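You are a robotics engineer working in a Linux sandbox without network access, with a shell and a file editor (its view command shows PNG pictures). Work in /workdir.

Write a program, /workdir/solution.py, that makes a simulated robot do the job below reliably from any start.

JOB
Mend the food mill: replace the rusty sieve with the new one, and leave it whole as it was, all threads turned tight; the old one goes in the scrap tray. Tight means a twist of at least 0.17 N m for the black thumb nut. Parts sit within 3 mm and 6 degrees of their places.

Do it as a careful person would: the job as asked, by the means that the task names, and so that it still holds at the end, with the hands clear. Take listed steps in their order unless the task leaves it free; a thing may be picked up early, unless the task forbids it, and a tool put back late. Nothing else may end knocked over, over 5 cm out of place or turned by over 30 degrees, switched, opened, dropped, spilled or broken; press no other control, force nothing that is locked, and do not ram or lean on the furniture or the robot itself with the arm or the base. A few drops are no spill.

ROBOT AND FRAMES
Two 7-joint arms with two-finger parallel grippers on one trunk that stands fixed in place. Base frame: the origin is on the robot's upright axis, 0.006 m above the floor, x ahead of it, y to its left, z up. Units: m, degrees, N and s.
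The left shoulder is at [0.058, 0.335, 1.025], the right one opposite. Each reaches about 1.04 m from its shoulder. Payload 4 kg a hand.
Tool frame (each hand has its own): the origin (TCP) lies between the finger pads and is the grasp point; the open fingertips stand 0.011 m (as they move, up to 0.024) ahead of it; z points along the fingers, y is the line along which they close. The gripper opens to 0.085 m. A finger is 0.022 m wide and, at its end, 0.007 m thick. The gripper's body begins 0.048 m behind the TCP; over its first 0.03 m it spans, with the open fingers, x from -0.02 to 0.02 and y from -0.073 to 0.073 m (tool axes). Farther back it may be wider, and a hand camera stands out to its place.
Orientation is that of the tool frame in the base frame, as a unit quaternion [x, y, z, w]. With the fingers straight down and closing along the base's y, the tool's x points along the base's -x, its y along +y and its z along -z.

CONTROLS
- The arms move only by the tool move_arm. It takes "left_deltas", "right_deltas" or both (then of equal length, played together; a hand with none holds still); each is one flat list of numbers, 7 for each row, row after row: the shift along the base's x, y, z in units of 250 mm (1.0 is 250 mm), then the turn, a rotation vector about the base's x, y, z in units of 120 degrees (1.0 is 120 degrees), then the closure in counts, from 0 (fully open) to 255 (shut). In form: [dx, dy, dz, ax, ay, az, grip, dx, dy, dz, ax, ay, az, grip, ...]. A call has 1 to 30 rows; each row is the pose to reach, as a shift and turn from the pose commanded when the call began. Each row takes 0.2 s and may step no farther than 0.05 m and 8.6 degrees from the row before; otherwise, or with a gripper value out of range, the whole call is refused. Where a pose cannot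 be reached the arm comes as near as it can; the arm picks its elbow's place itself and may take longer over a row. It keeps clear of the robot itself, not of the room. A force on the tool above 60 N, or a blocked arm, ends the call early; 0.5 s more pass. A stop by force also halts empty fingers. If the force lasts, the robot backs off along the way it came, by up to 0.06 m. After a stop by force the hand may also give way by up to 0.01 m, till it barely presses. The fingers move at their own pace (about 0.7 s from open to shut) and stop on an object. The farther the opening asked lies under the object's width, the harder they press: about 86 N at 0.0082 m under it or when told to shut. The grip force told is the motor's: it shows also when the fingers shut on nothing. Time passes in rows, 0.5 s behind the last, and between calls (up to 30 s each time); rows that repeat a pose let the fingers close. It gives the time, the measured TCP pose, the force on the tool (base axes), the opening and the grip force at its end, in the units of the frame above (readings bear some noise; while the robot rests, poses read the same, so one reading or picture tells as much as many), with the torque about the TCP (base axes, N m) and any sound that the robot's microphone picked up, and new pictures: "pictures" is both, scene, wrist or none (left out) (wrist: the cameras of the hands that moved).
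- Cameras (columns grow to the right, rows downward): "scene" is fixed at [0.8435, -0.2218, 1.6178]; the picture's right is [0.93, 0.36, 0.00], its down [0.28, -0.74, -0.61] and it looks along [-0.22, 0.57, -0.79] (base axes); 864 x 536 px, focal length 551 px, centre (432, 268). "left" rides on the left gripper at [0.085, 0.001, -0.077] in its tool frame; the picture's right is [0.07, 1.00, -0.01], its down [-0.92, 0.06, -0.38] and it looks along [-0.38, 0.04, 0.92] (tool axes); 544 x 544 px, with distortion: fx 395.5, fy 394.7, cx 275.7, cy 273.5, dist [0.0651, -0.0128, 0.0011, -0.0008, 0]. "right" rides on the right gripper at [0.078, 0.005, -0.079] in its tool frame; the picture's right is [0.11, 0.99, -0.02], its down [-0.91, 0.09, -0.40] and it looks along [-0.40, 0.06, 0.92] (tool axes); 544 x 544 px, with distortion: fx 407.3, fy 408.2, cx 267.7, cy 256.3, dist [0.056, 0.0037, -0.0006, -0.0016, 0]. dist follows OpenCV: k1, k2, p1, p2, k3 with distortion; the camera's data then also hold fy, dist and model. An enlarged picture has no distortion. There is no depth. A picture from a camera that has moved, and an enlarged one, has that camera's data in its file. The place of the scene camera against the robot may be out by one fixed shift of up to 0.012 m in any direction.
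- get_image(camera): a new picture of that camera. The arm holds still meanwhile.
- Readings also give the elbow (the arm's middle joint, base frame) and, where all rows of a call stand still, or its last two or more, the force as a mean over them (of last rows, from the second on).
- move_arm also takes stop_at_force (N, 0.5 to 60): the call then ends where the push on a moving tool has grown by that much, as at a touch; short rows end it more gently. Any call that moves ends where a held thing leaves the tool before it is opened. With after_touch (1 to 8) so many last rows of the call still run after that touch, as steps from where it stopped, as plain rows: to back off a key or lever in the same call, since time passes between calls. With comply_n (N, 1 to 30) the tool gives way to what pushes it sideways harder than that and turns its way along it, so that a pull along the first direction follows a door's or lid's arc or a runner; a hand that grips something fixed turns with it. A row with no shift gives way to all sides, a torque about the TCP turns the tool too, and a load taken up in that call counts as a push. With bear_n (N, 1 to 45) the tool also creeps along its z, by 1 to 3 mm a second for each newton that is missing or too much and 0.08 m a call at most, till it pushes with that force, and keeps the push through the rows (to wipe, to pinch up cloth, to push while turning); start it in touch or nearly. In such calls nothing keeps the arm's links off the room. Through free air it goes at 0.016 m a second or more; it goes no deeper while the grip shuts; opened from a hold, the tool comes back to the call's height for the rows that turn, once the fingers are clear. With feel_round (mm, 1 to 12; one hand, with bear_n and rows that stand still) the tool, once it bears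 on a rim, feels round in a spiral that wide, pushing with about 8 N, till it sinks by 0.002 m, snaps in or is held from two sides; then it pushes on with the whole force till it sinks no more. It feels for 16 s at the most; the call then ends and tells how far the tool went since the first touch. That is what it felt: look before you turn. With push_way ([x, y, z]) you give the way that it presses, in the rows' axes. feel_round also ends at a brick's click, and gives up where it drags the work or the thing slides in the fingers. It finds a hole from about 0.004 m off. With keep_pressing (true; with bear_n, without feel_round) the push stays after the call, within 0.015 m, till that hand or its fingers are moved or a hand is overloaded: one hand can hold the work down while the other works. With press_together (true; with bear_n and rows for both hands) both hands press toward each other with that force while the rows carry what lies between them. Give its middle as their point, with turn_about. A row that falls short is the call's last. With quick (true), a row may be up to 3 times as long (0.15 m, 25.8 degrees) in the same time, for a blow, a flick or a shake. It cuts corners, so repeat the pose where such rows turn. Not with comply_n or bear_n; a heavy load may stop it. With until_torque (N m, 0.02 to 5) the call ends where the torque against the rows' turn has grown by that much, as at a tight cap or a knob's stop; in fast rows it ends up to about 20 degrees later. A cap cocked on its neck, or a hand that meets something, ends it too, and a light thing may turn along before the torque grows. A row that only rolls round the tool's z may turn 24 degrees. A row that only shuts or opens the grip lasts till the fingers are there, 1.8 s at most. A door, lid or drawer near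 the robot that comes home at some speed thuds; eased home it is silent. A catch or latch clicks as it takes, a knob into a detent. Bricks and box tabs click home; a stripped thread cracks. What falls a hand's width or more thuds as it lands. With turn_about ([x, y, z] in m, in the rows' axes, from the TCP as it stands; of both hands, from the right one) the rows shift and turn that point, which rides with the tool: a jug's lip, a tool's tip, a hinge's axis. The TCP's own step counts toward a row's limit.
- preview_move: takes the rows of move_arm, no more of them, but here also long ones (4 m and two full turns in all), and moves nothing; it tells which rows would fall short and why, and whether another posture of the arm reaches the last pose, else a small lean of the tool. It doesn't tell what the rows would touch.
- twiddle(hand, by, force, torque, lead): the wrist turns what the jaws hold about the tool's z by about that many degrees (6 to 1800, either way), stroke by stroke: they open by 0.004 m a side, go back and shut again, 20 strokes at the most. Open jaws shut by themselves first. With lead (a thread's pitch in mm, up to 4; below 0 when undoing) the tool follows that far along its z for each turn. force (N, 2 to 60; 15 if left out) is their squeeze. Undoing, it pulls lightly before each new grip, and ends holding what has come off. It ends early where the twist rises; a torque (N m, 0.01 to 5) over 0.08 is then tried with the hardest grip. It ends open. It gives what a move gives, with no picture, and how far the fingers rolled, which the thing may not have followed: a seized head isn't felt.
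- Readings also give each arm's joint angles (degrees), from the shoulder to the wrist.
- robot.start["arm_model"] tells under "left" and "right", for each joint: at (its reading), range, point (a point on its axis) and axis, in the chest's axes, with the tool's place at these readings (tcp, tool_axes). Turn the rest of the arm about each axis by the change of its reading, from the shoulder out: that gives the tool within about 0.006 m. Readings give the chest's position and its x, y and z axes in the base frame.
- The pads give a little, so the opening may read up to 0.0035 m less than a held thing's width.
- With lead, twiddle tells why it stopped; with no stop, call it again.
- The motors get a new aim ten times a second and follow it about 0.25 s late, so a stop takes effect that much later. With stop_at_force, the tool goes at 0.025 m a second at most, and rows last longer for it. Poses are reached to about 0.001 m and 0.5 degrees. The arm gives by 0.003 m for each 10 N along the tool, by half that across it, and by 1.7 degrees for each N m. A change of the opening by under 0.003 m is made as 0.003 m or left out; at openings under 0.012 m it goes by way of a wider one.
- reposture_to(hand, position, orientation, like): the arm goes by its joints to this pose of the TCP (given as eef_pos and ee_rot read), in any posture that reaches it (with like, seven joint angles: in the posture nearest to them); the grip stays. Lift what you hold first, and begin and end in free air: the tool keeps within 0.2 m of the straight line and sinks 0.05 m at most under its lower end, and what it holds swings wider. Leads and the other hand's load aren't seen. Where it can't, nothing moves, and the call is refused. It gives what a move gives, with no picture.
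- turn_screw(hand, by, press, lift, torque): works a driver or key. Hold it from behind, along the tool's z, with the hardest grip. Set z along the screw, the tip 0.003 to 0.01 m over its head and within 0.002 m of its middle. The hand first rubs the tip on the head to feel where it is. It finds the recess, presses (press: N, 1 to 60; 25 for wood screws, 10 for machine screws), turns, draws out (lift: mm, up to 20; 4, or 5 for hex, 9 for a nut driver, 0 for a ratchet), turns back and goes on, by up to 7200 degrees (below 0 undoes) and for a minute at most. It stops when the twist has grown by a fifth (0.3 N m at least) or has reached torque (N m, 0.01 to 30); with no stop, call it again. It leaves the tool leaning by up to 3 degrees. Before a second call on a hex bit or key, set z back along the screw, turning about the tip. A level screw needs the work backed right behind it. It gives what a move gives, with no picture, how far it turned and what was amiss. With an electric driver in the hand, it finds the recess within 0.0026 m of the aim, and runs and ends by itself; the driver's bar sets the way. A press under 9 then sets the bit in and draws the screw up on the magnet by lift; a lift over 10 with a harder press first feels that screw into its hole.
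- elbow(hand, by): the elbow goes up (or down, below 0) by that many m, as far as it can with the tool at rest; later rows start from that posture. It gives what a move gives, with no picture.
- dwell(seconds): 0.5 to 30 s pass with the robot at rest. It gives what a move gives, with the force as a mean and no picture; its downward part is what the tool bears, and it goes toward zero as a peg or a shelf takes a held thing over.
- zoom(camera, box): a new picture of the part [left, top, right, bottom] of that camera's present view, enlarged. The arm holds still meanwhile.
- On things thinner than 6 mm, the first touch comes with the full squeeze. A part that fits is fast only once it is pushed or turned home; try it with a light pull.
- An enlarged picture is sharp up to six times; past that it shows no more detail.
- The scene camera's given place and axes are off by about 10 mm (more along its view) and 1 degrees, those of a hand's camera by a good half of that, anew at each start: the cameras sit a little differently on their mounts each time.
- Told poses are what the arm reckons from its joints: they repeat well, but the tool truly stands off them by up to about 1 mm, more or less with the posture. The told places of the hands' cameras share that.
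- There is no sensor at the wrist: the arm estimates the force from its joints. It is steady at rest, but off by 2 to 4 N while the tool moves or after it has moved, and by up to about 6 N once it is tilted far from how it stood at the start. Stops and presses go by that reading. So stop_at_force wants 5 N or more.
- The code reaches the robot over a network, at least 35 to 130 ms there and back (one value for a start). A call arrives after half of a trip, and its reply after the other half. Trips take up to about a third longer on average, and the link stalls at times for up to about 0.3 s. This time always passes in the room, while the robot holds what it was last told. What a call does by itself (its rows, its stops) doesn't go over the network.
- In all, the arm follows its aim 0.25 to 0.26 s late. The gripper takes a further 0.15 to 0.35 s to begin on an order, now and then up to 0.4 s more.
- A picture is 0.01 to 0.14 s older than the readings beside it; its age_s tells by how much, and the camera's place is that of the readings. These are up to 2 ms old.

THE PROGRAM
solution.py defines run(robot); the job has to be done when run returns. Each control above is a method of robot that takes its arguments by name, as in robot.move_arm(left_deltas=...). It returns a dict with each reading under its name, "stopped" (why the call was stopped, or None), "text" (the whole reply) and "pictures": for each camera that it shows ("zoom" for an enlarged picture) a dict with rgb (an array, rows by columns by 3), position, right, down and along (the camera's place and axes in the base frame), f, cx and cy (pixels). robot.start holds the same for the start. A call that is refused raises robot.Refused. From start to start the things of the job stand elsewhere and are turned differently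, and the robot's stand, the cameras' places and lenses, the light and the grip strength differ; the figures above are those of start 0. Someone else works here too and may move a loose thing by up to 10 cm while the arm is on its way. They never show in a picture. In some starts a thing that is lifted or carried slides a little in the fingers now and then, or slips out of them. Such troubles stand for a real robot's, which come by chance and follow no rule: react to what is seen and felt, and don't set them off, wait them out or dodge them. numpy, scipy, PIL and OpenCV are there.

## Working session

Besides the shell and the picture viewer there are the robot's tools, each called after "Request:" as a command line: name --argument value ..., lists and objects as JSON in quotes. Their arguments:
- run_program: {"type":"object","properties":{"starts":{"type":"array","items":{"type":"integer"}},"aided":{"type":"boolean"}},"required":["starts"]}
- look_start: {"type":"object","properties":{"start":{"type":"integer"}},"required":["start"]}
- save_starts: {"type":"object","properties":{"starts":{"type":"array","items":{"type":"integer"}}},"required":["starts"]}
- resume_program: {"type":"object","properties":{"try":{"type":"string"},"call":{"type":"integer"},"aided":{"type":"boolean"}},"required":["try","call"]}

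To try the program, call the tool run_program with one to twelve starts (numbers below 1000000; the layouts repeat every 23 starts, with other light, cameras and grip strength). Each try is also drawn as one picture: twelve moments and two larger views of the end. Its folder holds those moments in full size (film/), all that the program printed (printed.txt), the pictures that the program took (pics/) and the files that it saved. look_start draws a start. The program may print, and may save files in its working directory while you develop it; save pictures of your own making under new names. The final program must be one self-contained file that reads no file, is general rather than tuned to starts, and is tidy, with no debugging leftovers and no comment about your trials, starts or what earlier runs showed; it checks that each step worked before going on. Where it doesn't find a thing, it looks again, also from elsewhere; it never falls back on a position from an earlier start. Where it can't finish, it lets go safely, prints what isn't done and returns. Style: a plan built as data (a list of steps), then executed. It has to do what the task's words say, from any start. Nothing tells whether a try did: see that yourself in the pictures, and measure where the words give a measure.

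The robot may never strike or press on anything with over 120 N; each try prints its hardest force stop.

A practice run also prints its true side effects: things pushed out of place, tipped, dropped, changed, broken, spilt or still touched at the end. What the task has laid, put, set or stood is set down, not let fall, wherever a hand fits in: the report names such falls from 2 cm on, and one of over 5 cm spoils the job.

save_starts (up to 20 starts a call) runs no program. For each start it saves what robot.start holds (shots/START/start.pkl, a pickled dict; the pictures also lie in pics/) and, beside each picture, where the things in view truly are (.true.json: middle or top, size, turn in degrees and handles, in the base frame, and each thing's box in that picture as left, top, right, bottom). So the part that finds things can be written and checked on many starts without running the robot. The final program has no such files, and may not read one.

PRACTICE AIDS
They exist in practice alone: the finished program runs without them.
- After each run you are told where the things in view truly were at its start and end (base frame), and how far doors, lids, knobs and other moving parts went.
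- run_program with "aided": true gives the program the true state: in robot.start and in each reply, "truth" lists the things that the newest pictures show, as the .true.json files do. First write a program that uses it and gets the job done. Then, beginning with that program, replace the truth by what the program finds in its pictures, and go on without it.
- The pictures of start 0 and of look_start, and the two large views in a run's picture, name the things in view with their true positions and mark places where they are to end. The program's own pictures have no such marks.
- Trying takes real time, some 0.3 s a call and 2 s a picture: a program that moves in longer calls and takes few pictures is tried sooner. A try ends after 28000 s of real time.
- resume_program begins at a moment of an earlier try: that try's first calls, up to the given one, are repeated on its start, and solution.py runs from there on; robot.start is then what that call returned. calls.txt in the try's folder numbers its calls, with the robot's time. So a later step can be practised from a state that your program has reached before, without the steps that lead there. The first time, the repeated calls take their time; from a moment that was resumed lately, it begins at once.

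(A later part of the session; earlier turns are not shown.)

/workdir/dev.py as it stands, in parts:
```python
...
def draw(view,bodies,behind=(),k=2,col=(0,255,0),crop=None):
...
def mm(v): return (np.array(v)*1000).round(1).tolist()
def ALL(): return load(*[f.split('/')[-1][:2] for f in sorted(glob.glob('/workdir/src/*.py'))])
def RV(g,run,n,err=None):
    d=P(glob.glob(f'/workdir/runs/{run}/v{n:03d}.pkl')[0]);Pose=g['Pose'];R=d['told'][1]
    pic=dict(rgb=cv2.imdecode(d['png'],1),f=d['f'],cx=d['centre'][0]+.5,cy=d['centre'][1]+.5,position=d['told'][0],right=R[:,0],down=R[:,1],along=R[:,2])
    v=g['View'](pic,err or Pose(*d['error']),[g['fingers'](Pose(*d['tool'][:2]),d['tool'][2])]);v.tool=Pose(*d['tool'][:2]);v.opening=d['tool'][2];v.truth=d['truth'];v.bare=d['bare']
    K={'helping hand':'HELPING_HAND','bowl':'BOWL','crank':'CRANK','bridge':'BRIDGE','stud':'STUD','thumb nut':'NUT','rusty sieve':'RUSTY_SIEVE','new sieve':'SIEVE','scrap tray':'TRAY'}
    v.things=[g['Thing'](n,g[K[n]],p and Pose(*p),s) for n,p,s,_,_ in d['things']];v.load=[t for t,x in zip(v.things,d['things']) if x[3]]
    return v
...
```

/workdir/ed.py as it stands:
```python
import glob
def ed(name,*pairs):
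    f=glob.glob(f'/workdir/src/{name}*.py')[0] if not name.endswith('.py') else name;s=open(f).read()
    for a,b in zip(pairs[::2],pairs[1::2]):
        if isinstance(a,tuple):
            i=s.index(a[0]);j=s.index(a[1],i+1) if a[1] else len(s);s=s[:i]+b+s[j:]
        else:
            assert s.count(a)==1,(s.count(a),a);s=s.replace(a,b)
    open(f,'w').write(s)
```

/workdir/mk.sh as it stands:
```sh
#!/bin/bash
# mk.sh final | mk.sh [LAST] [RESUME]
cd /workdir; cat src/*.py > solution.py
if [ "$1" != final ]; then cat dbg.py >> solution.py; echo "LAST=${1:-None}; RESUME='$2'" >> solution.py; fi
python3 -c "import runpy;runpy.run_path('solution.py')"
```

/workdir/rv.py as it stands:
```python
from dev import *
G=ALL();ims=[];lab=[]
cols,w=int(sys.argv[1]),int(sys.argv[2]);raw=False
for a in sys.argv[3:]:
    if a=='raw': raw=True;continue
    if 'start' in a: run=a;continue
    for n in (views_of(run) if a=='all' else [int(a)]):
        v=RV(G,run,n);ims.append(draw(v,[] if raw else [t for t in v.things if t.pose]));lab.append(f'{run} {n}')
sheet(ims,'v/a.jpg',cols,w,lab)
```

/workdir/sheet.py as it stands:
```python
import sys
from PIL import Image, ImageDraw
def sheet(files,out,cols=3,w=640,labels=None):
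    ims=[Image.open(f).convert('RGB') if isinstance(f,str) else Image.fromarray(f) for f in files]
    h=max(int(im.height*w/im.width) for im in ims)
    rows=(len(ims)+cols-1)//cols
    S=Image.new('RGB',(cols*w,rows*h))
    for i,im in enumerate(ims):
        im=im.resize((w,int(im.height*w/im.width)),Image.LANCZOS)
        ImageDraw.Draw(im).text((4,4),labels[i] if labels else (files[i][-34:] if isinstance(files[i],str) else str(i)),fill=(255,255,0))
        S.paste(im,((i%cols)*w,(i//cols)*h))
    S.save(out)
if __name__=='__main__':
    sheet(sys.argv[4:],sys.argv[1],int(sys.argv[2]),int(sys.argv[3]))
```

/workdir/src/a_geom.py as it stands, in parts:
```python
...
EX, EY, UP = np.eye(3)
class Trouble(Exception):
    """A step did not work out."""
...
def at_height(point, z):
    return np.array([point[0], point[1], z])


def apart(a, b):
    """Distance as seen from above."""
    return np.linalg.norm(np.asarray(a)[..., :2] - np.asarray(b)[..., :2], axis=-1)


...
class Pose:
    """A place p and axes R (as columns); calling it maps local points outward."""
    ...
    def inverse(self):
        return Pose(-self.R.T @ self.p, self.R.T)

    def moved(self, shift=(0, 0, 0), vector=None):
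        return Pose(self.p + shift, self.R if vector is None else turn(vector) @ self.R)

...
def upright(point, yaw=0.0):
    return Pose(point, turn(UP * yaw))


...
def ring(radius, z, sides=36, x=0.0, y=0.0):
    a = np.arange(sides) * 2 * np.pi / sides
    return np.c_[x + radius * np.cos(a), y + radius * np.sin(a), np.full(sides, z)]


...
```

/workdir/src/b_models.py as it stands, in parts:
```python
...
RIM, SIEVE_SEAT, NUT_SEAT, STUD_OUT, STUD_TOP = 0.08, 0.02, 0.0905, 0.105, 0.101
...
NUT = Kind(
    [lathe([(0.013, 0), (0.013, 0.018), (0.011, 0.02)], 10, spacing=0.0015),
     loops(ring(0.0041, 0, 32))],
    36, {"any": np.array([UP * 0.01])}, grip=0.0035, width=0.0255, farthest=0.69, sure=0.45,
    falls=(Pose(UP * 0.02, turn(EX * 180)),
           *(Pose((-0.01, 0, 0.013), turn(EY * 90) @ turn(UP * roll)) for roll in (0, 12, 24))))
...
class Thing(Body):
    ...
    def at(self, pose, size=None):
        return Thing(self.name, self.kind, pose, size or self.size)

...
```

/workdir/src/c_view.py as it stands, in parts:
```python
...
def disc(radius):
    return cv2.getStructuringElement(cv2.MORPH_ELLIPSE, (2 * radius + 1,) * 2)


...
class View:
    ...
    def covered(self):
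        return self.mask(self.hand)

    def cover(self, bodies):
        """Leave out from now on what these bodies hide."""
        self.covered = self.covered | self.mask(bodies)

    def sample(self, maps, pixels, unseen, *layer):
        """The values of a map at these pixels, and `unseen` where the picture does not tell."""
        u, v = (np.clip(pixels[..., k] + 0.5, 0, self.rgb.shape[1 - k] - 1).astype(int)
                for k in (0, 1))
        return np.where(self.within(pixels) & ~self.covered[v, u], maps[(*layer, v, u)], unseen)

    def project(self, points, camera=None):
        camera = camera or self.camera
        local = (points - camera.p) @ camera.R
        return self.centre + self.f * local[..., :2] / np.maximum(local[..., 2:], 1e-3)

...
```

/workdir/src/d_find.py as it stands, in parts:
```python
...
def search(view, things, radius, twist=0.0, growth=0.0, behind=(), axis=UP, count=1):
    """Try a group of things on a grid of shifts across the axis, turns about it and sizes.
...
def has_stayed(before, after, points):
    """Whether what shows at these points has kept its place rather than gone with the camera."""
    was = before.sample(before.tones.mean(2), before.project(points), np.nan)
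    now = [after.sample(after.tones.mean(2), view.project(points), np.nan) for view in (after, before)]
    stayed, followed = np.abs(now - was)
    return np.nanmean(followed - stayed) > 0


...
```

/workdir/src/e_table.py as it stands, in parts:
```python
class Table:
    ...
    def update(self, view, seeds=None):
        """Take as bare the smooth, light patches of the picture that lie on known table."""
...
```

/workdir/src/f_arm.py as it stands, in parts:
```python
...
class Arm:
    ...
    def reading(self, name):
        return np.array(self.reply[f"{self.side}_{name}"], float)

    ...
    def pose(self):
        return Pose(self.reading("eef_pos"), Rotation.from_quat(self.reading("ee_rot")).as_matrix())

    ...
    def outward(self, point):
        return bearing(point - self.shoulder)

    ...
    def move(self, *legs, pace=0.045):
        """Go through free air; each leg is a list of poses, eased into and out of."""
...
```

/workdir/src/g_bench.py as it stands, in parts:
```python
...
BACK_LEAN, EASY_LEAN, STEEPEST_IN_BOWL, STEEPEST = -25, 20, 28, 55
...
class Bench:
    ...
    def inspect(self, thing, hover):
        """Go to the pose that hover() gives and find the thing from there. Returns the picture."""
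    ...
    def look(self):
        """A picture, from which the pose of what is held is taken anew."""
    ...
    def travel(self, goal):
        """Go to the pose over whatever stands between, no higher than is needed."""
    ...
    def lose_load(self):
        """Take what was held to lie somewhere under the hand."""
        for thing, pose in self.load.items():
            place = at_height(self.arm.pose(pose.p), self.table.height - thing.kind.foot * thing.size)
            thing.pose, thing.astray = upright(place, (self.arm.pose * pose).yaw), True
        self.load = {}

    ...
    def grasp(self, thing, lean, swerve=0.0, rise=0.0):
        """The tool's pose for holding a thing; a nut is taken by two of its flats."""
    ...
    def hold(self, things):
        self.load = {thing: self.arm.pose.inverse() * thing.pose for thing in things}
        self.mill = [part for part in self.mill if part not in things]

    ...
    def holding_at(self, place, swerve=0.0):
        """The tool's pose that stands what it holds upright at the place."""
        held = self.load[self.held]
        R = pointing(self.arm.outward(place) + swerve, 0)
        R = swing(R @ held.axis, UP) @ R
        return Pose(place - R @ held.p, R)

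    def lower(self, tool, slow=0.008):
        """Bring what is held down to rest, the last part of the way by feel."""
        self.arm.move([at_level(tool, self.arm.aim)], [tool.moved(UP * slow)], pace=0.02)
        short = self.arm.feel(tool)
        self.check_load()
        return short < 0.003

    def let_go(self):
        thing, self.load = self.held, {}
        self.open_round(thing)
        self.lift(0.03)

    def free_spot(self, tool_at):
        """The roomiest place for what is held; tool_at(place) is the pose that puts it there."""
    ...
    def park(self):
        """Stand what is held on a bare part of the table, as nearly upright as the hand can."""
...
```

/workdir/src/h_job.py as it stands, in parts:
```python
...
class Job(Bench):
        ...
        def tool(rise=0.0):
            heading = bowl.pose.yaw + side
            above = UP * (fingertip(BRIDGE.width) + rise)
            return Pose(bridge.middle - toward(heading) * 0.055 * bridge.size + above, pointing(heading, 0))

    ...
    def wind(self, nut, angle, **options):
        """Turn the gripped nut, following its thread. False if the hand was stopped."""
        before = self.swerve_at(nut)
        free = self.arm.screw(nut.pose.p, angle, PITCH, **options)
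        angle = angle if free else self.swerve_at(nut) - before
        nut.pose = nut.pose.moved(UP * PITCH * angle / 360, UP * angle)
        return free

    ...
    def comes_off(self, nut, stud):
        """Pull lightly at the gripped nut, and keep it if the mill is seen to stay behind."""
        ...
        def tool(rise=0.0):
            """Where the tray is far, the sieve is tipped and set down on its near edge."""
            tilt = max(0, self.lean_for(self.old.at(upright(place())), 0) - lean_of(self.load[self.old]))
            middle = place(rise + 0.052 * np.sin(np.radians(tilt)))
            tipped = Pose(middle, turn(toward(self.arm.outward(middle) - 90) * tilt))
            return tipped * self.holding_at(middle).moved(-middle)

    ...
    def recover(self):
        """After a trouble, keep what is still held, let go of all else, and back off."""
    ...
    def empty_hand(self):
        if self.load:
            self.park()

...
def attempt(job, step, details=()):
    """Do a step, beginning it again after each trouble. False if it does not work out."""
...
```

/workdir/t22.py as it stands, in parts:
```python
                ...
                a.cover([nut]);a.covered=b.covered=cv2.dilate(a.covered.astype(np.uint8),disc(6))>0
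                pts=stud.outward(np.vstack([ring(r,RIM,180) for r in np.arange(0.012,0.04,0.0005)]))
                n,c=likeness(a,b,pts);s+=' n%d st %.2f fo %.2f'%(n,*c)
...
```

```bash
cd /workdir && grep -n "" runs/034_start3/log.txt | sed -n '/^[0-9]*:9[4-9] /,+24p' | cut -c1-200 | sed 's/ j\[.*//' | head -n 32; python3 rv.py 3 400 raw 034_start3 55 58 99 102 104
```

```text
119:94 216     move 5 l p(479.8 667.8 849.5) e(0.4 -0.5 4.1) r0.9 F[-1, -4, -2] Tz-0.05 w24.4 g36
120:94 216   off False
121:95 218     grip 1 l p(480.4 667.4 851.0) e(1.0 -0.9 5.6) r1.1 F[1, 0, -1] Tz-0.03 w35.2 g0
122:96 223     screw 22 l p(480.0 668.3 845.4) e(0.6 -0.0 0.0) r0.2 F[-1, 0, 0] Tz0.04 w35.2 g0
123:97 224     grip 1 l p(479.7 668.4 845.1) e(0.3 0.1 -0.3) r0.2 F[-2, 0, -1] Tz0.02 w24.0 g35
124:98 229     screw 22 l p(479.9 668.4 845.4) e(0.5 0.1 -0.7) r0.0 F[0, 0, -1] Tz0.02 w24.0 g35
125:99 229   view
126:100 231     move 3 l p(479.8 668.6 850.0) e(0.4 0.3 0.4) r0.0 F[-1, -1, -1] Tz-0.04 w24.0 g35
127:101 232     move 3 l p(479.8 668.6 855.0) e(0.4 0.3 -0.1) r0.1 F[0, 1, -1] Tz-0.15 w24.0 g35
128:102 232   view
129:102 232   held thumb nut (0.4 -0.2 22.9) [-0. -0. -1.]
130:102 232   off True
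131:103 238     move 22 l p(291.5 689.5 770.9) e(-0.1 -0.2 -1.0) r0.5 F[1, 0, 0] Tz0.04 w24.0 g35
132:104 238   view
133:104 238   seen thumb nut (292.4 691.3 751.2) yaw 91.8 tilt 2.4 size 0.935 share 0.75 err(-0.7 -0.1 -0.5) true yaw -34.0 tilt 2
134:104 238   held thumb nut (1.9 -0.1 16.4) [-0.043  0.003 -0.999]
135:105 240     move 5 l p(290.9 689.3 754.9) e(-0.2 0.1 -0.5) r0.4 F[0, 0, -1] Tz0.05 w24.0 g35
136:106 241     !! move_arm stopped in row 3 (left hand): the force on the tool changed by as much as was asked; the commanded pose now lies on the row's line, as far along as the tool got
137:106 241     feel 3 l p(290.9 689.2 753.2) e(0.0 0.0 0.0) r0.0 F[0, -2, 1] Tz0.05 w24.0 g35
138:106 241 TROUBLE the thumb nut does not come down to the table
139:107 243     move 4 l p(291.5 689.6 783.2) e(0.6 0.4 0.0) r0.1 F[0, 0, -1] Tz-0.23 w24.0 g35
140:107 243 STEP 4 take off the first thumb nut real 472
141:108 244     move 2 l p(291.3 689.2 764.8) e(0.2 0.0 -0.6) r0.4 F[-1, 0, 1] Tz-0.01 w24.0 g35
142:109 244   view
143:109 244   seen thumb nut (292.1 690.5 745.0) yaw 91.1 tilt 0.4 size 0.935 share 0.79 err(0.1 -0.5 -0.6) true yaw -35.0 tilt 0Traceback (most recent call last):
  File "/workdir/rv.py", line 8, in <module>
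    v=RV(G,run,n);ims.append(draw(v,[] if raw else [t for t in v.things if t.pose]));lab.append(f'{run} {n}')
  File "/workdir/dev.py", line 27, in RV
    d=P(glob.glob(f'/workdir/runs/{run}/v{n:03d}.pkl')[0]);Pose=g['Pose'];R=d['told'][1]
        ~~~~~~~~~~~~~~~~~~~~~~~~~~~~~~~~~~~~~~~~~~~~~~^^^
IndexError: list index out of range
```

View /workdir/v/a.jpg

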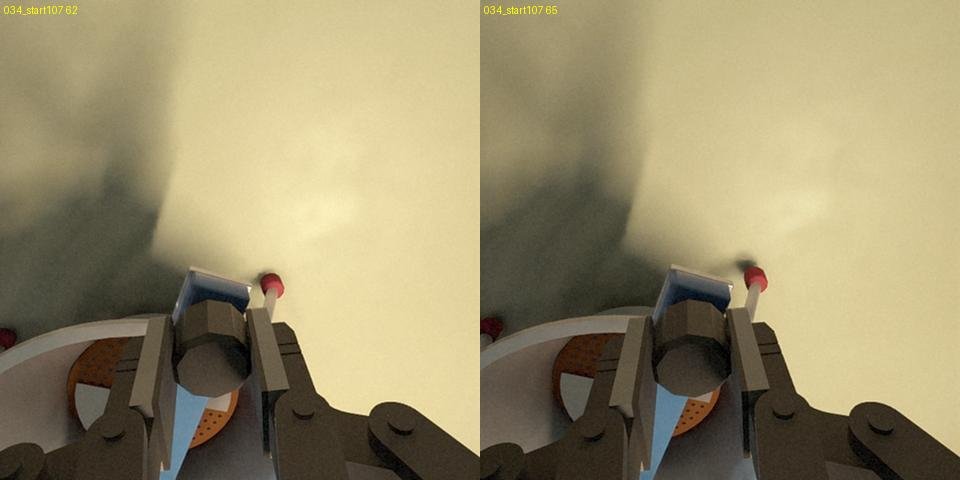

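```bash
cd /workdir && ls runs/034_start3/v*.pkl | tr '\n' ' ' | sed 's/runs.034_start3.//g'; echo; grep -n "" runs/034_start3/log.txt | sed -n '/^[0-9]*:5[2-9] /,+30p' | cut -c1-200 | sed 's/ j\[.*//' | head -n 34; grep -n "" runs/034_start3/calls.txt | sed -n '52,60p' | cut -c1-200
```

```text
v004.pkl v006.pkl v008.pkl v010.pkl v013.pkl v020.pkl v024.pkl v027.pkl v030.pkl v036.pkl v054.pkl v057.pkl v063.pkl v066.pkl v072.pkl v075.pkl v081.pkl v084.pkl v090.pkl v093.pkl v099.pkl v102.pkl v104.pkl v109.pkl v114.pkl v119.pkl v124.pkl v129.pkl v134.pkl v139.pkl v144.pkl v149.pkl v154.pkl v159.pkl v167.pkl 
73:52 137     grip 1 l p(479.4 668.3 842.2) e(-0.0 -0.0 0.3) r0.1 F[-2, 0, -1] Tz-0.06 w24.0 g35
74:53 142     screw 22 l p(479.2 668.2 842.6) e(-0.2 -0.1 0.0) r0.2 F[0, 0, -1] Tz0.09 w24.0 g35
75:54 142   view
76:55 143     move 3 l p(479.7 667.8 844.0) e(0.3 -0.5 -2.1) r0.3 F[-1, -1, -5] Tz0.03 w24.0 g35
77:56 144     move 3 l p(479.7 667.4 849.5) e(0.3 -0.9 -2.1) r0.5 F[-2, -2, -7] Tz-0.02 w24.4 g35
78:57 144   view
79:58 146     move 5 l p(479.8 668.1 845.0) e(0.4 -0.2 2.4) r0.4 F[-3, -3, 3] Tz0.06 w24.4 g35
80:58 146   off False
81:59 148     grip 1 l p(479.6 668.5 845.1) e(0.2 0.2 2.5) r0.4 F[-1, 1, 1] Tz0.06 w34.8 g0
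82:60 153     screw 22 l p(479.6 668.9 841.9) e(0.2 0.6 -0.7) r0.3 F[0, 0, -1] Tz0.07 w34.8 g0
83:61 154     grip 1 l p(479.3 668.5 842.2) e(-0.1 0.2 -0.4) r0.2 F[0, 0, 0] Tz0.07 w24.0 g35
84:62 159     screw 22 l p(479.6 667.8 842.7) e(0.2 -0.5 -0.6) r0.6 F[-1, -2, -1] Tz-0.02 w24.0 g35
85:63 159   view
86:64 161     move 3 l p(479.7 668.0 844.1) e(0.3 -0.3 -2.7) r0.4 F[-1, -2, -5] Tz-0.04 w24.0 g35
87:65 162     move 3 l p(479.9 667.5 849.4) e(0.5 -0.8 -2.9) r0.7 F[-1, -4, -9] Tz-0.01 w24.4 g36
88:66 162   view
89:67 164     move 5 l p(479.7 667.7 844.6) e(0.3 -0.6 1.3) r0.4 F[-2, -4, 1] Tz0.09 w24.4 g36
90:67 164   off False
91:68 165     grip 1 l p(480.0 667.7 845.3) e(0.6 -0.6 2.0) r0.4 F[0, 0, -2] Tz0.02 w35.2 g0
92:69 170     screw 22 l p(479.4 668.0 843.7) e(-0.0 -0.3 0.4) r0.2 F[-1, -1, 0] Tz0.01 w35.2 g0
93:70 172     grip 1 l p(479.2 668.0 843.3) e(-0.2 -0.3 0.0) r0.3 F[0, 0, 0] Tz0.02 w24.0 g35
94:71 177     screw 22 l p(479.8 668.0 843.2) e(0.4 -0.3 -0.8) r0.4 F[0, -2, 1] Tz0.10 w24.0 g35
95:72 177   view
96:73 178     move 3 l p(479.8 668.3 844.6) e(0.4 -0.0 -2.9) r0.5 F[0, -3, -5] Tz0.06 w24.0 g35
97:74 179     move 3 l p(479.6 668.0 849.6) e(0.2 -0.3 -3.4) r0.6 F[-1, -2, -9] Tz-0.06 w24.0 g35
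98:75 179   view
99:76 181     move 5 l p(479.8 668.0 845.5) e(0.4 -0.3 1.5) r0.5 F[-1, -3, -1] Tz0.10 w24.0 g35
100:76 181   off False
101:77 182     grip 1 l p(479.6 668.2 845.6) e(0.2 -0.1 1.6) r0.5 F[0, 0, -1] Tz0.00 w34.8 g0
102:78 187     screw 22 l p(479.6 668.2 843.8) e(0.2 -0.1 -0.2) r0.3 F[-1, 1, -2] Tz-0.09 w34.8 g0
103:79 189     grip 1 l p(479.4 668.2 843.8) e(-0.0 -0.1 -0.2) r0.3 F[-1, 0, 0] Tz-0.12 w23.5 g35
52:52 136.9 s move_arm
53:53 141.8 s move_arm
54:54 141.9 s zoom
55:55 143.1 s move_arm
56:56 144.3 s move_arm
57:57 144.4 s zoom
58:58 146.0 s move_arm
59:59 147.6 s move_arm
60:60 152.6 s move_arm
```

```bash
cd /workdir && python3 rv.py 3 400 raw 034_start3 54 57 90 99 102 104
```

```text
(no output)
```

View /workdir/v/a.jpg

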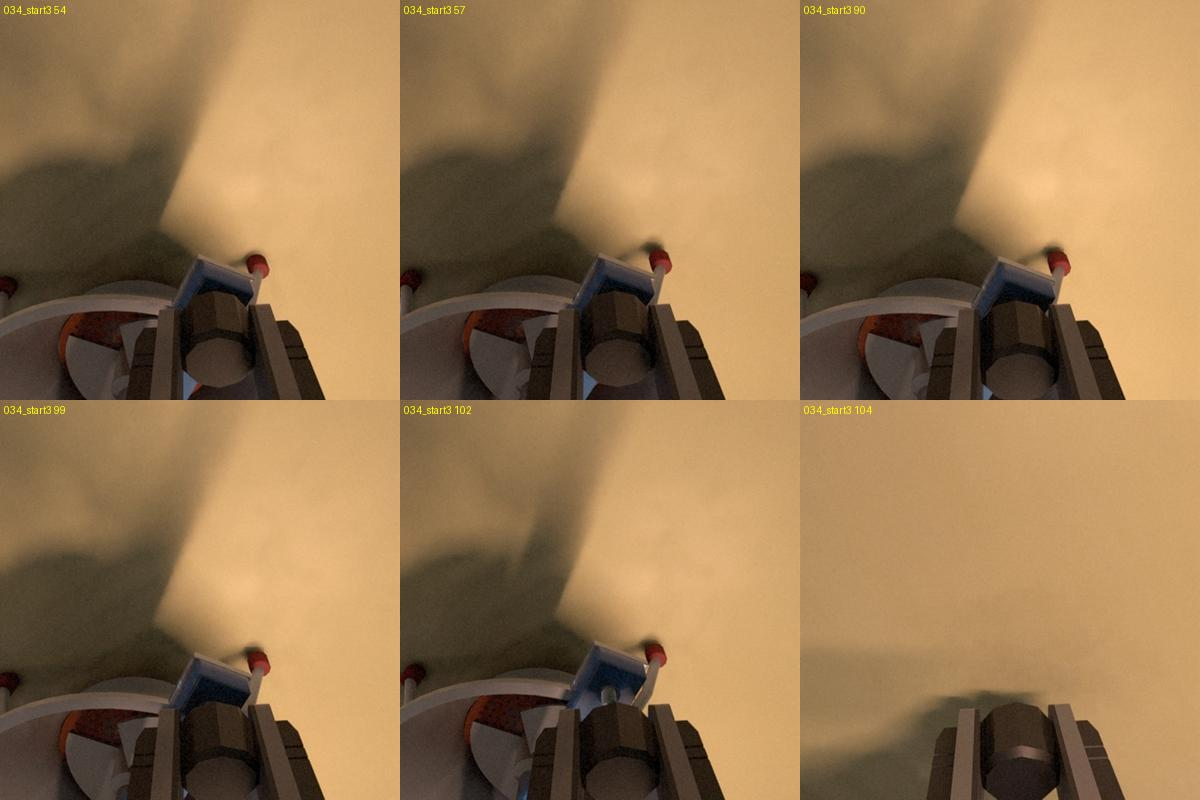

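```bash
cd /workdir && cat > t23.py <<'E'
from dev import *
G=ALL();globals().update(G)
ims=[];lab=[]
for run,n in (('034_start3',54),('034_start107',62),('034_start102',50)):
    a=RV(G,run,n)
    stud=min([t for t in a.things if t.name=='stud'],key=lambda s:apart(s.pose.p,a.tool.p))
    ims.append(draw(a,[t for t in a.things if t.name in('bowl','bridge','stud','thumb nut')]));lab.append(run)
    print(mm(stud.pose.p),mm(a.tool.p))
sheet(ims,3,420,'v/a.jpg',lab) if 0 else None
import inspect;print(inspect.signature(sheet))
E
python3 t23.py; python3 rv.py 3 420 034_start3 54 034_start107 62 034_start102 50
```

```text
[479.1, 668.2, 727.7] [479.2, 668.2, 842.6]
[510.7, 547.4, 716.9] [510.4, 547.7, 832.9]
[463.1, 633.9, 713.2] [462.8, 634.0, 832.0]
(files, out, cols=3, w=640, labels=None)
```

View /workdir/v/a.jpg

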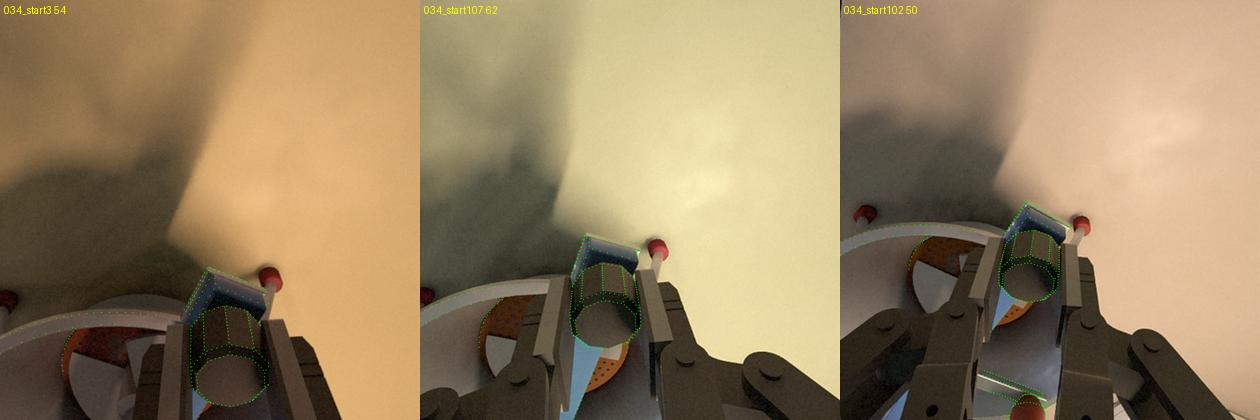

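```bash
cd /workdir && cat > t23.py <<'E'
from dev import *
G=ALL();globals().update(G)
ims=[];lab=[]
for run,n,m in (('034_start3',54,57),('034_start107',62,65),('034_start102',50,53)):
    a=RV(G,run,n);b=RV(G,run,m)
    stud=min([t for t in a.things if t.name=='stud'],key=lambda s:apart(s.pose.p,a.tool.p))
    nut=min([t for t in a.things if t.name=='thumb nut'],key=lambda s:apart(s.pose.p,a.tool.p))
    a.cover([nut]);c=cv2.dilate(a.covered.astype(np.uint8),disc(6))>0
    im=np.dstack([a.rgb[...,1],b.rgb[...,1],b.rgb[...,1]]);im[c]//=3
    for r in (0.012,0.04):
        for u in a.project(stud.outward(ring(r,RIM,60))): cv2.circle(im,tuple(u.astype(int).tolist()),1,(0,255,0),-1)
    print(a.rgb.shape,a.f)
    ims.append(im);lab.append(run)
sheet(ims,'v/a.jpg',3,420,lab)
E
python3 t23.py
```

```text
(544, 544, 3) 472.7
(544, 544, 3) 423.3
(544, 544, 3) 398.3
```

View /workdir/v/a.jpg

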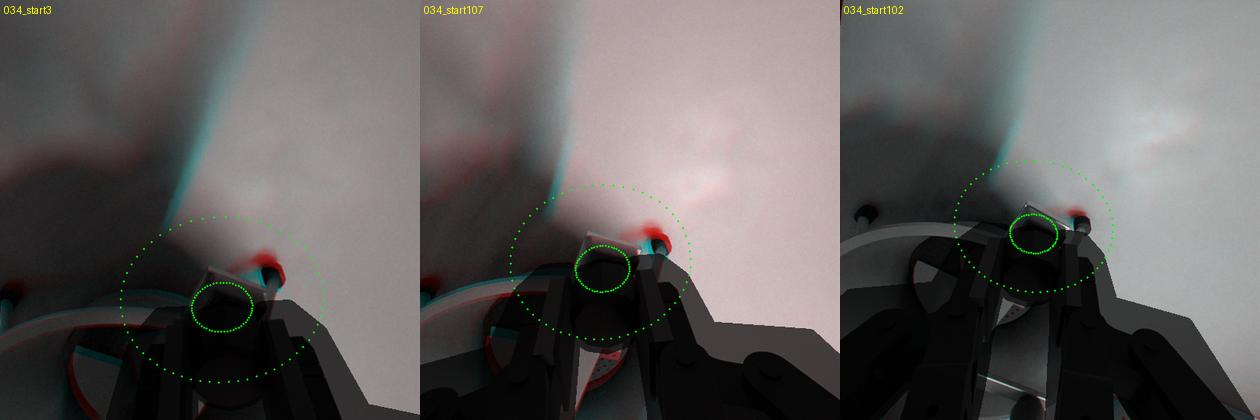

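```bash
cd /workdir && sed -i 's/np.arange(0.012,0.04,0.0005)/np.arange(0.01,0.02,0.0003)/' t22.py && python3 t22.py 034 | grep -E "start|st " | awk '{printf "%s ",$1; if (NF>3) printf "%s/%s; ",$(NF-2),$NF; else printf "\n"}'
```

```text
034_start102 
54- -0.01/0.80; 70- -0.00/0.92; 79- -0.09/0.74; 87+ 0.63/0.02; 123- 0.35/0.88; 132- 0.34/0.83; 141- 0.32/0.81; 149+ 0.83/0.25; 034_start104 
69- 0.14/0.80; 85- 0.11/0.82; 100+ 0.65/-0.16; 134- -0.09/0.89; 143- -0.23/0.85; 152- 0.35/0.85; 160+ 0.78/0.34; 034_start107 
65+ -0.06/0.49; 034_start108 
66- -0.02/0.90; 88+ 0.80/0.19; 159+ 0.81/0.25; 034_start109 
97+ 0.72/0.20; 147- 0.07/0.59; 169+ 0.91/-0.11; 034_start3 
58- -0.12/0.23; 67- -0.09/0.26; 76- -0.15/0.28; 85- -0.15/0.22; 94- -0.12/0.24; 102+ 0.34/0.04; 
```

```bash
cd /workdir && python3 sm.py 034 | cut -c1-330; python3 sm.py 032 | cut -c1-200; grep -B12 -m1 "twist 0.70" runs/034_start109/log.txt | sed 's/ p(.*) r/ r/' | cut -c1-150
```

```text
034_start3 tw  h 0.7-----+ F10@65l/s4 ev 106/s4! 111/s4! 116/s4! 121/s4! 126/s4! 131/s4! 136/s4! 141/s4! 146/s4! 151/s4! 156/s4! 161/s4! low 
034_start102 tw 0.02 0.03 0.01 .42 | .01 .02 .00 0.06 .45 | h 1.5----+ 0.3---+ -0.2 -1.3 F11@68l/s4 ev  low 
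034_start104 tw 0.01 0.02 .01 0.06 .47 | .03 0.02 0.03 .04 .49 | h 0.0-----+ 1.0---+ -0.1 -1.3 F10@132l/s5 ev 101/s4:thud 101/s4! 204/s9?new low 162t.51 201r.55
034_start107 tw  h 0.5+ F9@64l/s4 ev 66/s4! 68/s4! 70/s4! 72/s4! 74/s4! 76/s4! 78/s4! 80/s4! 82/s4! 84/s4! 86/s4! 88/s4! low 94t.53
034_start108 tw 0.01 0.01 .00 .08 .14 .36 | 0.03 .09 .01 0.01 .02 .23 .33 | h 1.6----+ -0.1-----+ -1.5 -1.6 F12@64l/s4 ev  low 
034_start109 tw .01 .02 0.04 .07 .10 .00 0.01 .41 | .01 .00 0.03 .01 0.01 .01 .25 .27 .70 | h 0.8-----+ 0.3-----+ 0.1 -1.3 F8@390l/s14 ev  low 205r.48
032_start0 tw .39 | .23 .59 | h 0.4 -0.6 -0.1 -1.2 F6@297l/s13 ev  low 
032_start1 tw .50 | .10 .60 | h 0.5 -0.1 -1.2 -1.2 F5@138l/s5 ev  low 169r.33 183n.46
032_start3 tw  h 0.8 -0.6 6.9 F7@133l/s5 ev 134/s5?stud 137/s5! 150/s5! 155/s5! 160/s5! 165/s5! 170/s5! low 134t.47
032_start6 tw .12 0.02 .22 .32 | .34 | h -0.7 0.4 -0.2 -1.8 F6@264l/s12 ev  low 
032_start17 tw .51 | .54 | h 0.7 0.4 -0.1 -0.4 F8@259r/s12 ev  low 189n.54
032_start18 tw .01 .38 | 0.02 .22 .49 | h -0.4 0.9 -0.2 -0.2 F6@207l/s11 ev  low 177r.52
377 900     screw 4 r r0.4 F[-3, -2, 0] Tz0.17 w25.2 g54 j[0, 60, 7, 47, -6, 73, 96]
378 902     grip 1 r r0.3 F[-3, -1, 0] Tz-0.08 w36.4 g0 j[0, 60, 7, 47, -6, 73, 96]
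378 902   twist 0.25 z -0.1
379 904     screw 4 r r0.2 F[-2, 1, -1] Tz0.00 w36.4 g0 j[-3, 60, -1, 47, 1, 73, 129]
380 905     grip 1 r r0.1 F[-3, 1, 1] Tz0.00 w25.5 g53 j[-3, 60, -1, 47, 1, 73, 129]
381 907     screw 7 r r0.7 F[-3, 0, 2] Tz0.10 w25.5 g54 j[-2, 60, 1, 47, -1, 73, 118]
382 909     grip 1 r r0.2 F[-2, -1, 0] Tz-0.17 w36.4 g0 j[-2, 60, 2, 47, -1, 73, 118]
382 909   twist 0.27 z -0.1
383 910     screw 1 r r0.2 F[-2, -1, 0] Tz-0.17 w36.4 g0 j[-2, 60, 2, 47, -1, 73, 118]
384 911     grip 1 r r0.2 F[-2, 0, 0] Tz0.15 w25.5 g54 j[-2, 60, 2, 47, -1, 73, 118]
385 913     screw 7 r r1.2 F[-3, -1, 0] Tz0.57 w25.5 g54 j[-1, 60, 4, 47, -3, 73, 108]
386 914     grip 1 r r0.3 F[-2, 0, -1] Tz-0.13 w36.4 g0 j[-1, 60, 4, 47, -3, 73, 107]
386 914   twist 0.70 z -0.2
```

```bash
cd /workdir && cp -r src src_034 && python3 - <<'E'
from ed import ed
ed('a_','''    """A step did not work out."""
''','''    """A step did not work out."""


class Blocked(Trouble):
    """The arm has run into something."""
''')
ed('d_',('def has_stayed','def calibrate'),'''def has_stayed(before, after, points):
    """Whether what shows at these points has kept its place rather than gone with the camera."""
    samples = np.array([view.sample(view.detail, camera.project(points), np.nan)
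                        for view, camera in ((before, before), (after, after), (after, before))])
    _, stayed, followed = np.corrcoef(samples[:, ~np.isnan(samples).any(0)])[0]
    return stayed > followed


''')
ed('c_','''    @functools.cached_property
    def slopes''','''    @functools.cached_property
    def detail(self):
        """The brightness without its soft shading."""
        return (self.tones - cv2.GaussianBlur(self.tones, (0, 0), 3)).mean(2)

    @functools.cached_property
    def slopes''')
ed('f_','''            raise Trouble(f"the arm was stopped: {self.reply['stopped']}")
''','''            why = self.reply["stopped"]
            raise (Trouble if "left the tool" in why else Blocked)(why)
''','''    def feel(self''','''    def rises_freely(self, by):
        """Pull upward, and tell from the arm's lag and load whether nothing holds it back."""
        def slack():
            return self.pose.p[2] - self.aim.p[2] + GIVE * self.reading("ft_force")[2]

        before = slack()
        self.move([self.aim.moved(UP * by)], pace=0.004)
        return before - slack() < 0.002

    def feel(self''' if 0 else '''    def feel(self''',
'''    def pinches(self, width)''','''    @property
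    def drag(self):
        """How much the tool is held down, by its lag and by the force on it, as a length."""
        return self.aim.p[2] - self.pose.p[2] - GIVE * self.reading("ft_force")[2]

    def pinches(self, width)''',
'''FOLDED, REACH =''','''GIVE = 0.0003                             # of the arm for each newton along the tool
FOLDED, REACH =''')
ed('g_','''        self.load = {}      # thing in the hand: its pose in the tool's frame
''','''        self.load = {}      # thing in the hand: its pose in the tool's frame
        self.mishaps = 0    # since the load was taken
''','''        self.mill = [part for part in self.mill if part not in things]
''','''        self.mill = [part for part in self.mill if part not in things]
        self.mishaps = 0
''',('        def tool_at(spot):','        self.let_go()\n        thing.astray'),'''        hull = self.arm.hull

        def tool_at(spot):
            if askew:
                return self.grasp(thing.at(upright(spot)), np.clip(lean, BACK_LEAN, STEEPEST))
            tool = self.holding_at(spot - UP * thing.kind.foot * thing.size)
            return tool.moved(UP * max(0, spot[2] - tool(hull)[:, 2].min()))

        spot = self.free_spot(tool_at)
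        self.travel(tool_at(spot + UP * 0.018))
        self.look()
        if not self.lower(tool_at(spot)):
            self.table.bare &= apart(self.table.cells, spot) > 0.01
            raise Trouble(f"the {thing.name} does not come down to the table")
''','''and thing.kind is NUT

        hull''','''and thing.kind is NUT
        hull''','''<= steepest:
''','''<= steepest and self.mishaps < 2:
''','''held at too great a lean, they are put by and taken anew''','''held badly, they are put by and taken anew''')
ed('h_',('    def comes_off','    def screw_on_nut'),'''    def comes_off(self, nut, stud):
        """Pull lightly at the gripped nut, and keep it if the mill is felt and seen to stay behind."""
        arm, start, drag, views = self.arm, self.arm.aim, self.arm.drag, []
        held = arm.pose.inverse() * nut.pose
        for pull in (0.0035, 0.01):
            arm.move([start.moved(UP * pull)], pace=0.004)
            if arm.drag > drag + 0.002:
                break
            views.append(arm.view())
            views[-1].cover([nut.at(arm.pose * held, nut.size * 1.15)])
        bridge_end = np.vstack([ring(radius, RIM, 180) for radius in np.arange(0.01, 0.02, 0.0003)])
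        if len(views) == 2 and has_stayed(*views, stud.outward(bridge_end)):
            nut.pose = arm.pose * held
            self.hold([nut])
        else:
            arm.move([start], pace=0.003)
        return bool(self.load)

''','self.wind(nut, -12, pace=2)','self.wind(nut, -8, pace=2)',
'''        if self.load and not self.pinches(self.held):
            self.lose_load()
''','''        self.mishaps += 1
        if self.load and not self.pinches(self.held):
            self.lose_load()
''',('    def empty_hand','    def stand_clear'),'''    def empty_hand(self):
        """Put by what is held; if that cannot be done, set it down where the hand is."""
        if self.load and self.mishaps < 2:
            self.park()
        elif self.load:
            self.arm.feel(Pose(at_height(self.arm.aim.p, self.table.height), self.arm.aim.R), 12)
            self.let_go()

''',('def attempt','def run'),'''def attempt(job, step, details=(), patience=6):
    """Do a step, beginning it again after each trouble. False if it does not work out."""
    while patience > 0:
        try:
            step(job, *details)
            return True
        except (Trouble, job.robot.Refused) as trouble:
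            print(f"Trouble: {trouble}")
            patience -= 4 if isinstance(trouble, Blocked) else 1
            with contextlib.suppress(Trouble, job.robot.Refused):
                job.recover()
    return False


''')
E
cat > t23.py <<'E'
from dev import *
G=ALL();globals().update(G)
import re
for d in sorted(glob.glob('runs/'+sys.argv[1]+'*')):
    run=d[5:];L=open(d+'/log.txt').read().split('\n');o=[]
    for i,l in enumerate(L):
        w=l.split()
        if w[2:3]==['off']:
            j=i-1
            while ' screw ' not in L[j]: j-=1
            seg=L[j:i];vs=[int(x.split()[0]) for x in seg if x.split()[2]=='view']
            D=[-float(re.search(r' e\(\S+ \S+ (\S+)\)',x)[1])-.3*eval(re.search(r'F(\[.*?\])',x)[1])[2] for x in seg if ' F[' in x]
            s='-+'[w[3]=='True']+','.join('%.1f'%(x-D[0]) for x in D[1:2+min(1,len(vs))])
            if len(vs)>=2:
                a,b=RV(G,run,vs[0]),RV(G,run,vs[1])
                stud=min([t for t in a.things if t.name=='stud'],key=lambda s:apart(s.pose.p,a.tool.p))
                nut=min([t for t in a.things if t.name=='thumb nut'],key=lambda s:apart(s.pose.p,a.tool.p))
                a.cover([nut.at(nut.pose.moved(UP*0.0035*(run>'035')),nut.size*1.15)]);b.covered=a.covered
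                pts=stud.outward(np.vstack([ring(r,RIM,180) for r in np.arange(0.01,0.02,0.0003)]))
                S=np.array([v.sample(v.detail,c.project(pts),np.nan) for v,c in((a,a),(b,b),(b,a))]);S=S[:,~np.isnan(S).any(0)]
                s+='(%.2f/%.2f)'%tuple(np.corrcoef(S)[0,1:])
            o.append(s)
    print(run,' '.join(o))
E
python3 t23.py 034; ./mk.sh None
```

```text
034_start102 -3.2,5.3(-0.09/0.81) -3.7,0.6 -3.6,6.1(-0.00/0.91) -3.0,6.2(-0.05/0.78) +-0.3,0.0(0.60/-0.06) -3.0,3.9(0.29/0.92) -3.2,4.8(0.29/0.84) -2.4,4.2(0.35/0.84) +-0.4,-0.4(0.84/0.18)
034_start104 -4.1,0.4 -3.3,5.8(0.13/0.83) -4.2,0.4 -3.4,6.0(0.11/0.82) -4.1,0.6 +-0.5,-0.2(0.55/-0.16) -3.6,5.1(-0.11/0.91) -3.2,5.9(-0.26/0.86) -3.4,6.2(0.30/0.88) +0.3,0.0(0.79/0.37)
034_start107 +4.0,3.2(-0.10/0.53)
034_start108 -3.9,0.2 -3.6,6.6(-0.13/0.92) -3.7,-0.1 -3.8,-0.3 +0.3,1.3(0.75/0.15) -3.9,-0.5 -3.9,-0.5 -3.7,-0.2 -5.2,0.6 -3.8,-0.1 +0.5,0.3(0.81/0.21)
034_start109 -4.1,-0.3 -4.0,0.5 -4.8,0.0 -4.3,-0.5 -4.4,-0.0 +1.1,-0.5(0.71/0.18) -3.6,-0.2 -3.5,-0.8 -3.4,3.8(0.08/0.57) -3.4,-0.5 -3.4,-0.2 +-0.4,-0.9(0.91/-0.07)
034_start3 -3.3,3.9(-0.12/0.27) -3.3,4.7(-0.09/0.28) -3.9,5.6(-0.14/0.29) -2.9,4.4(-0.15/0.24) -3.3,4.4(-0.10/0.26) +-1.1,-0.6(0.37/0.04)
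```

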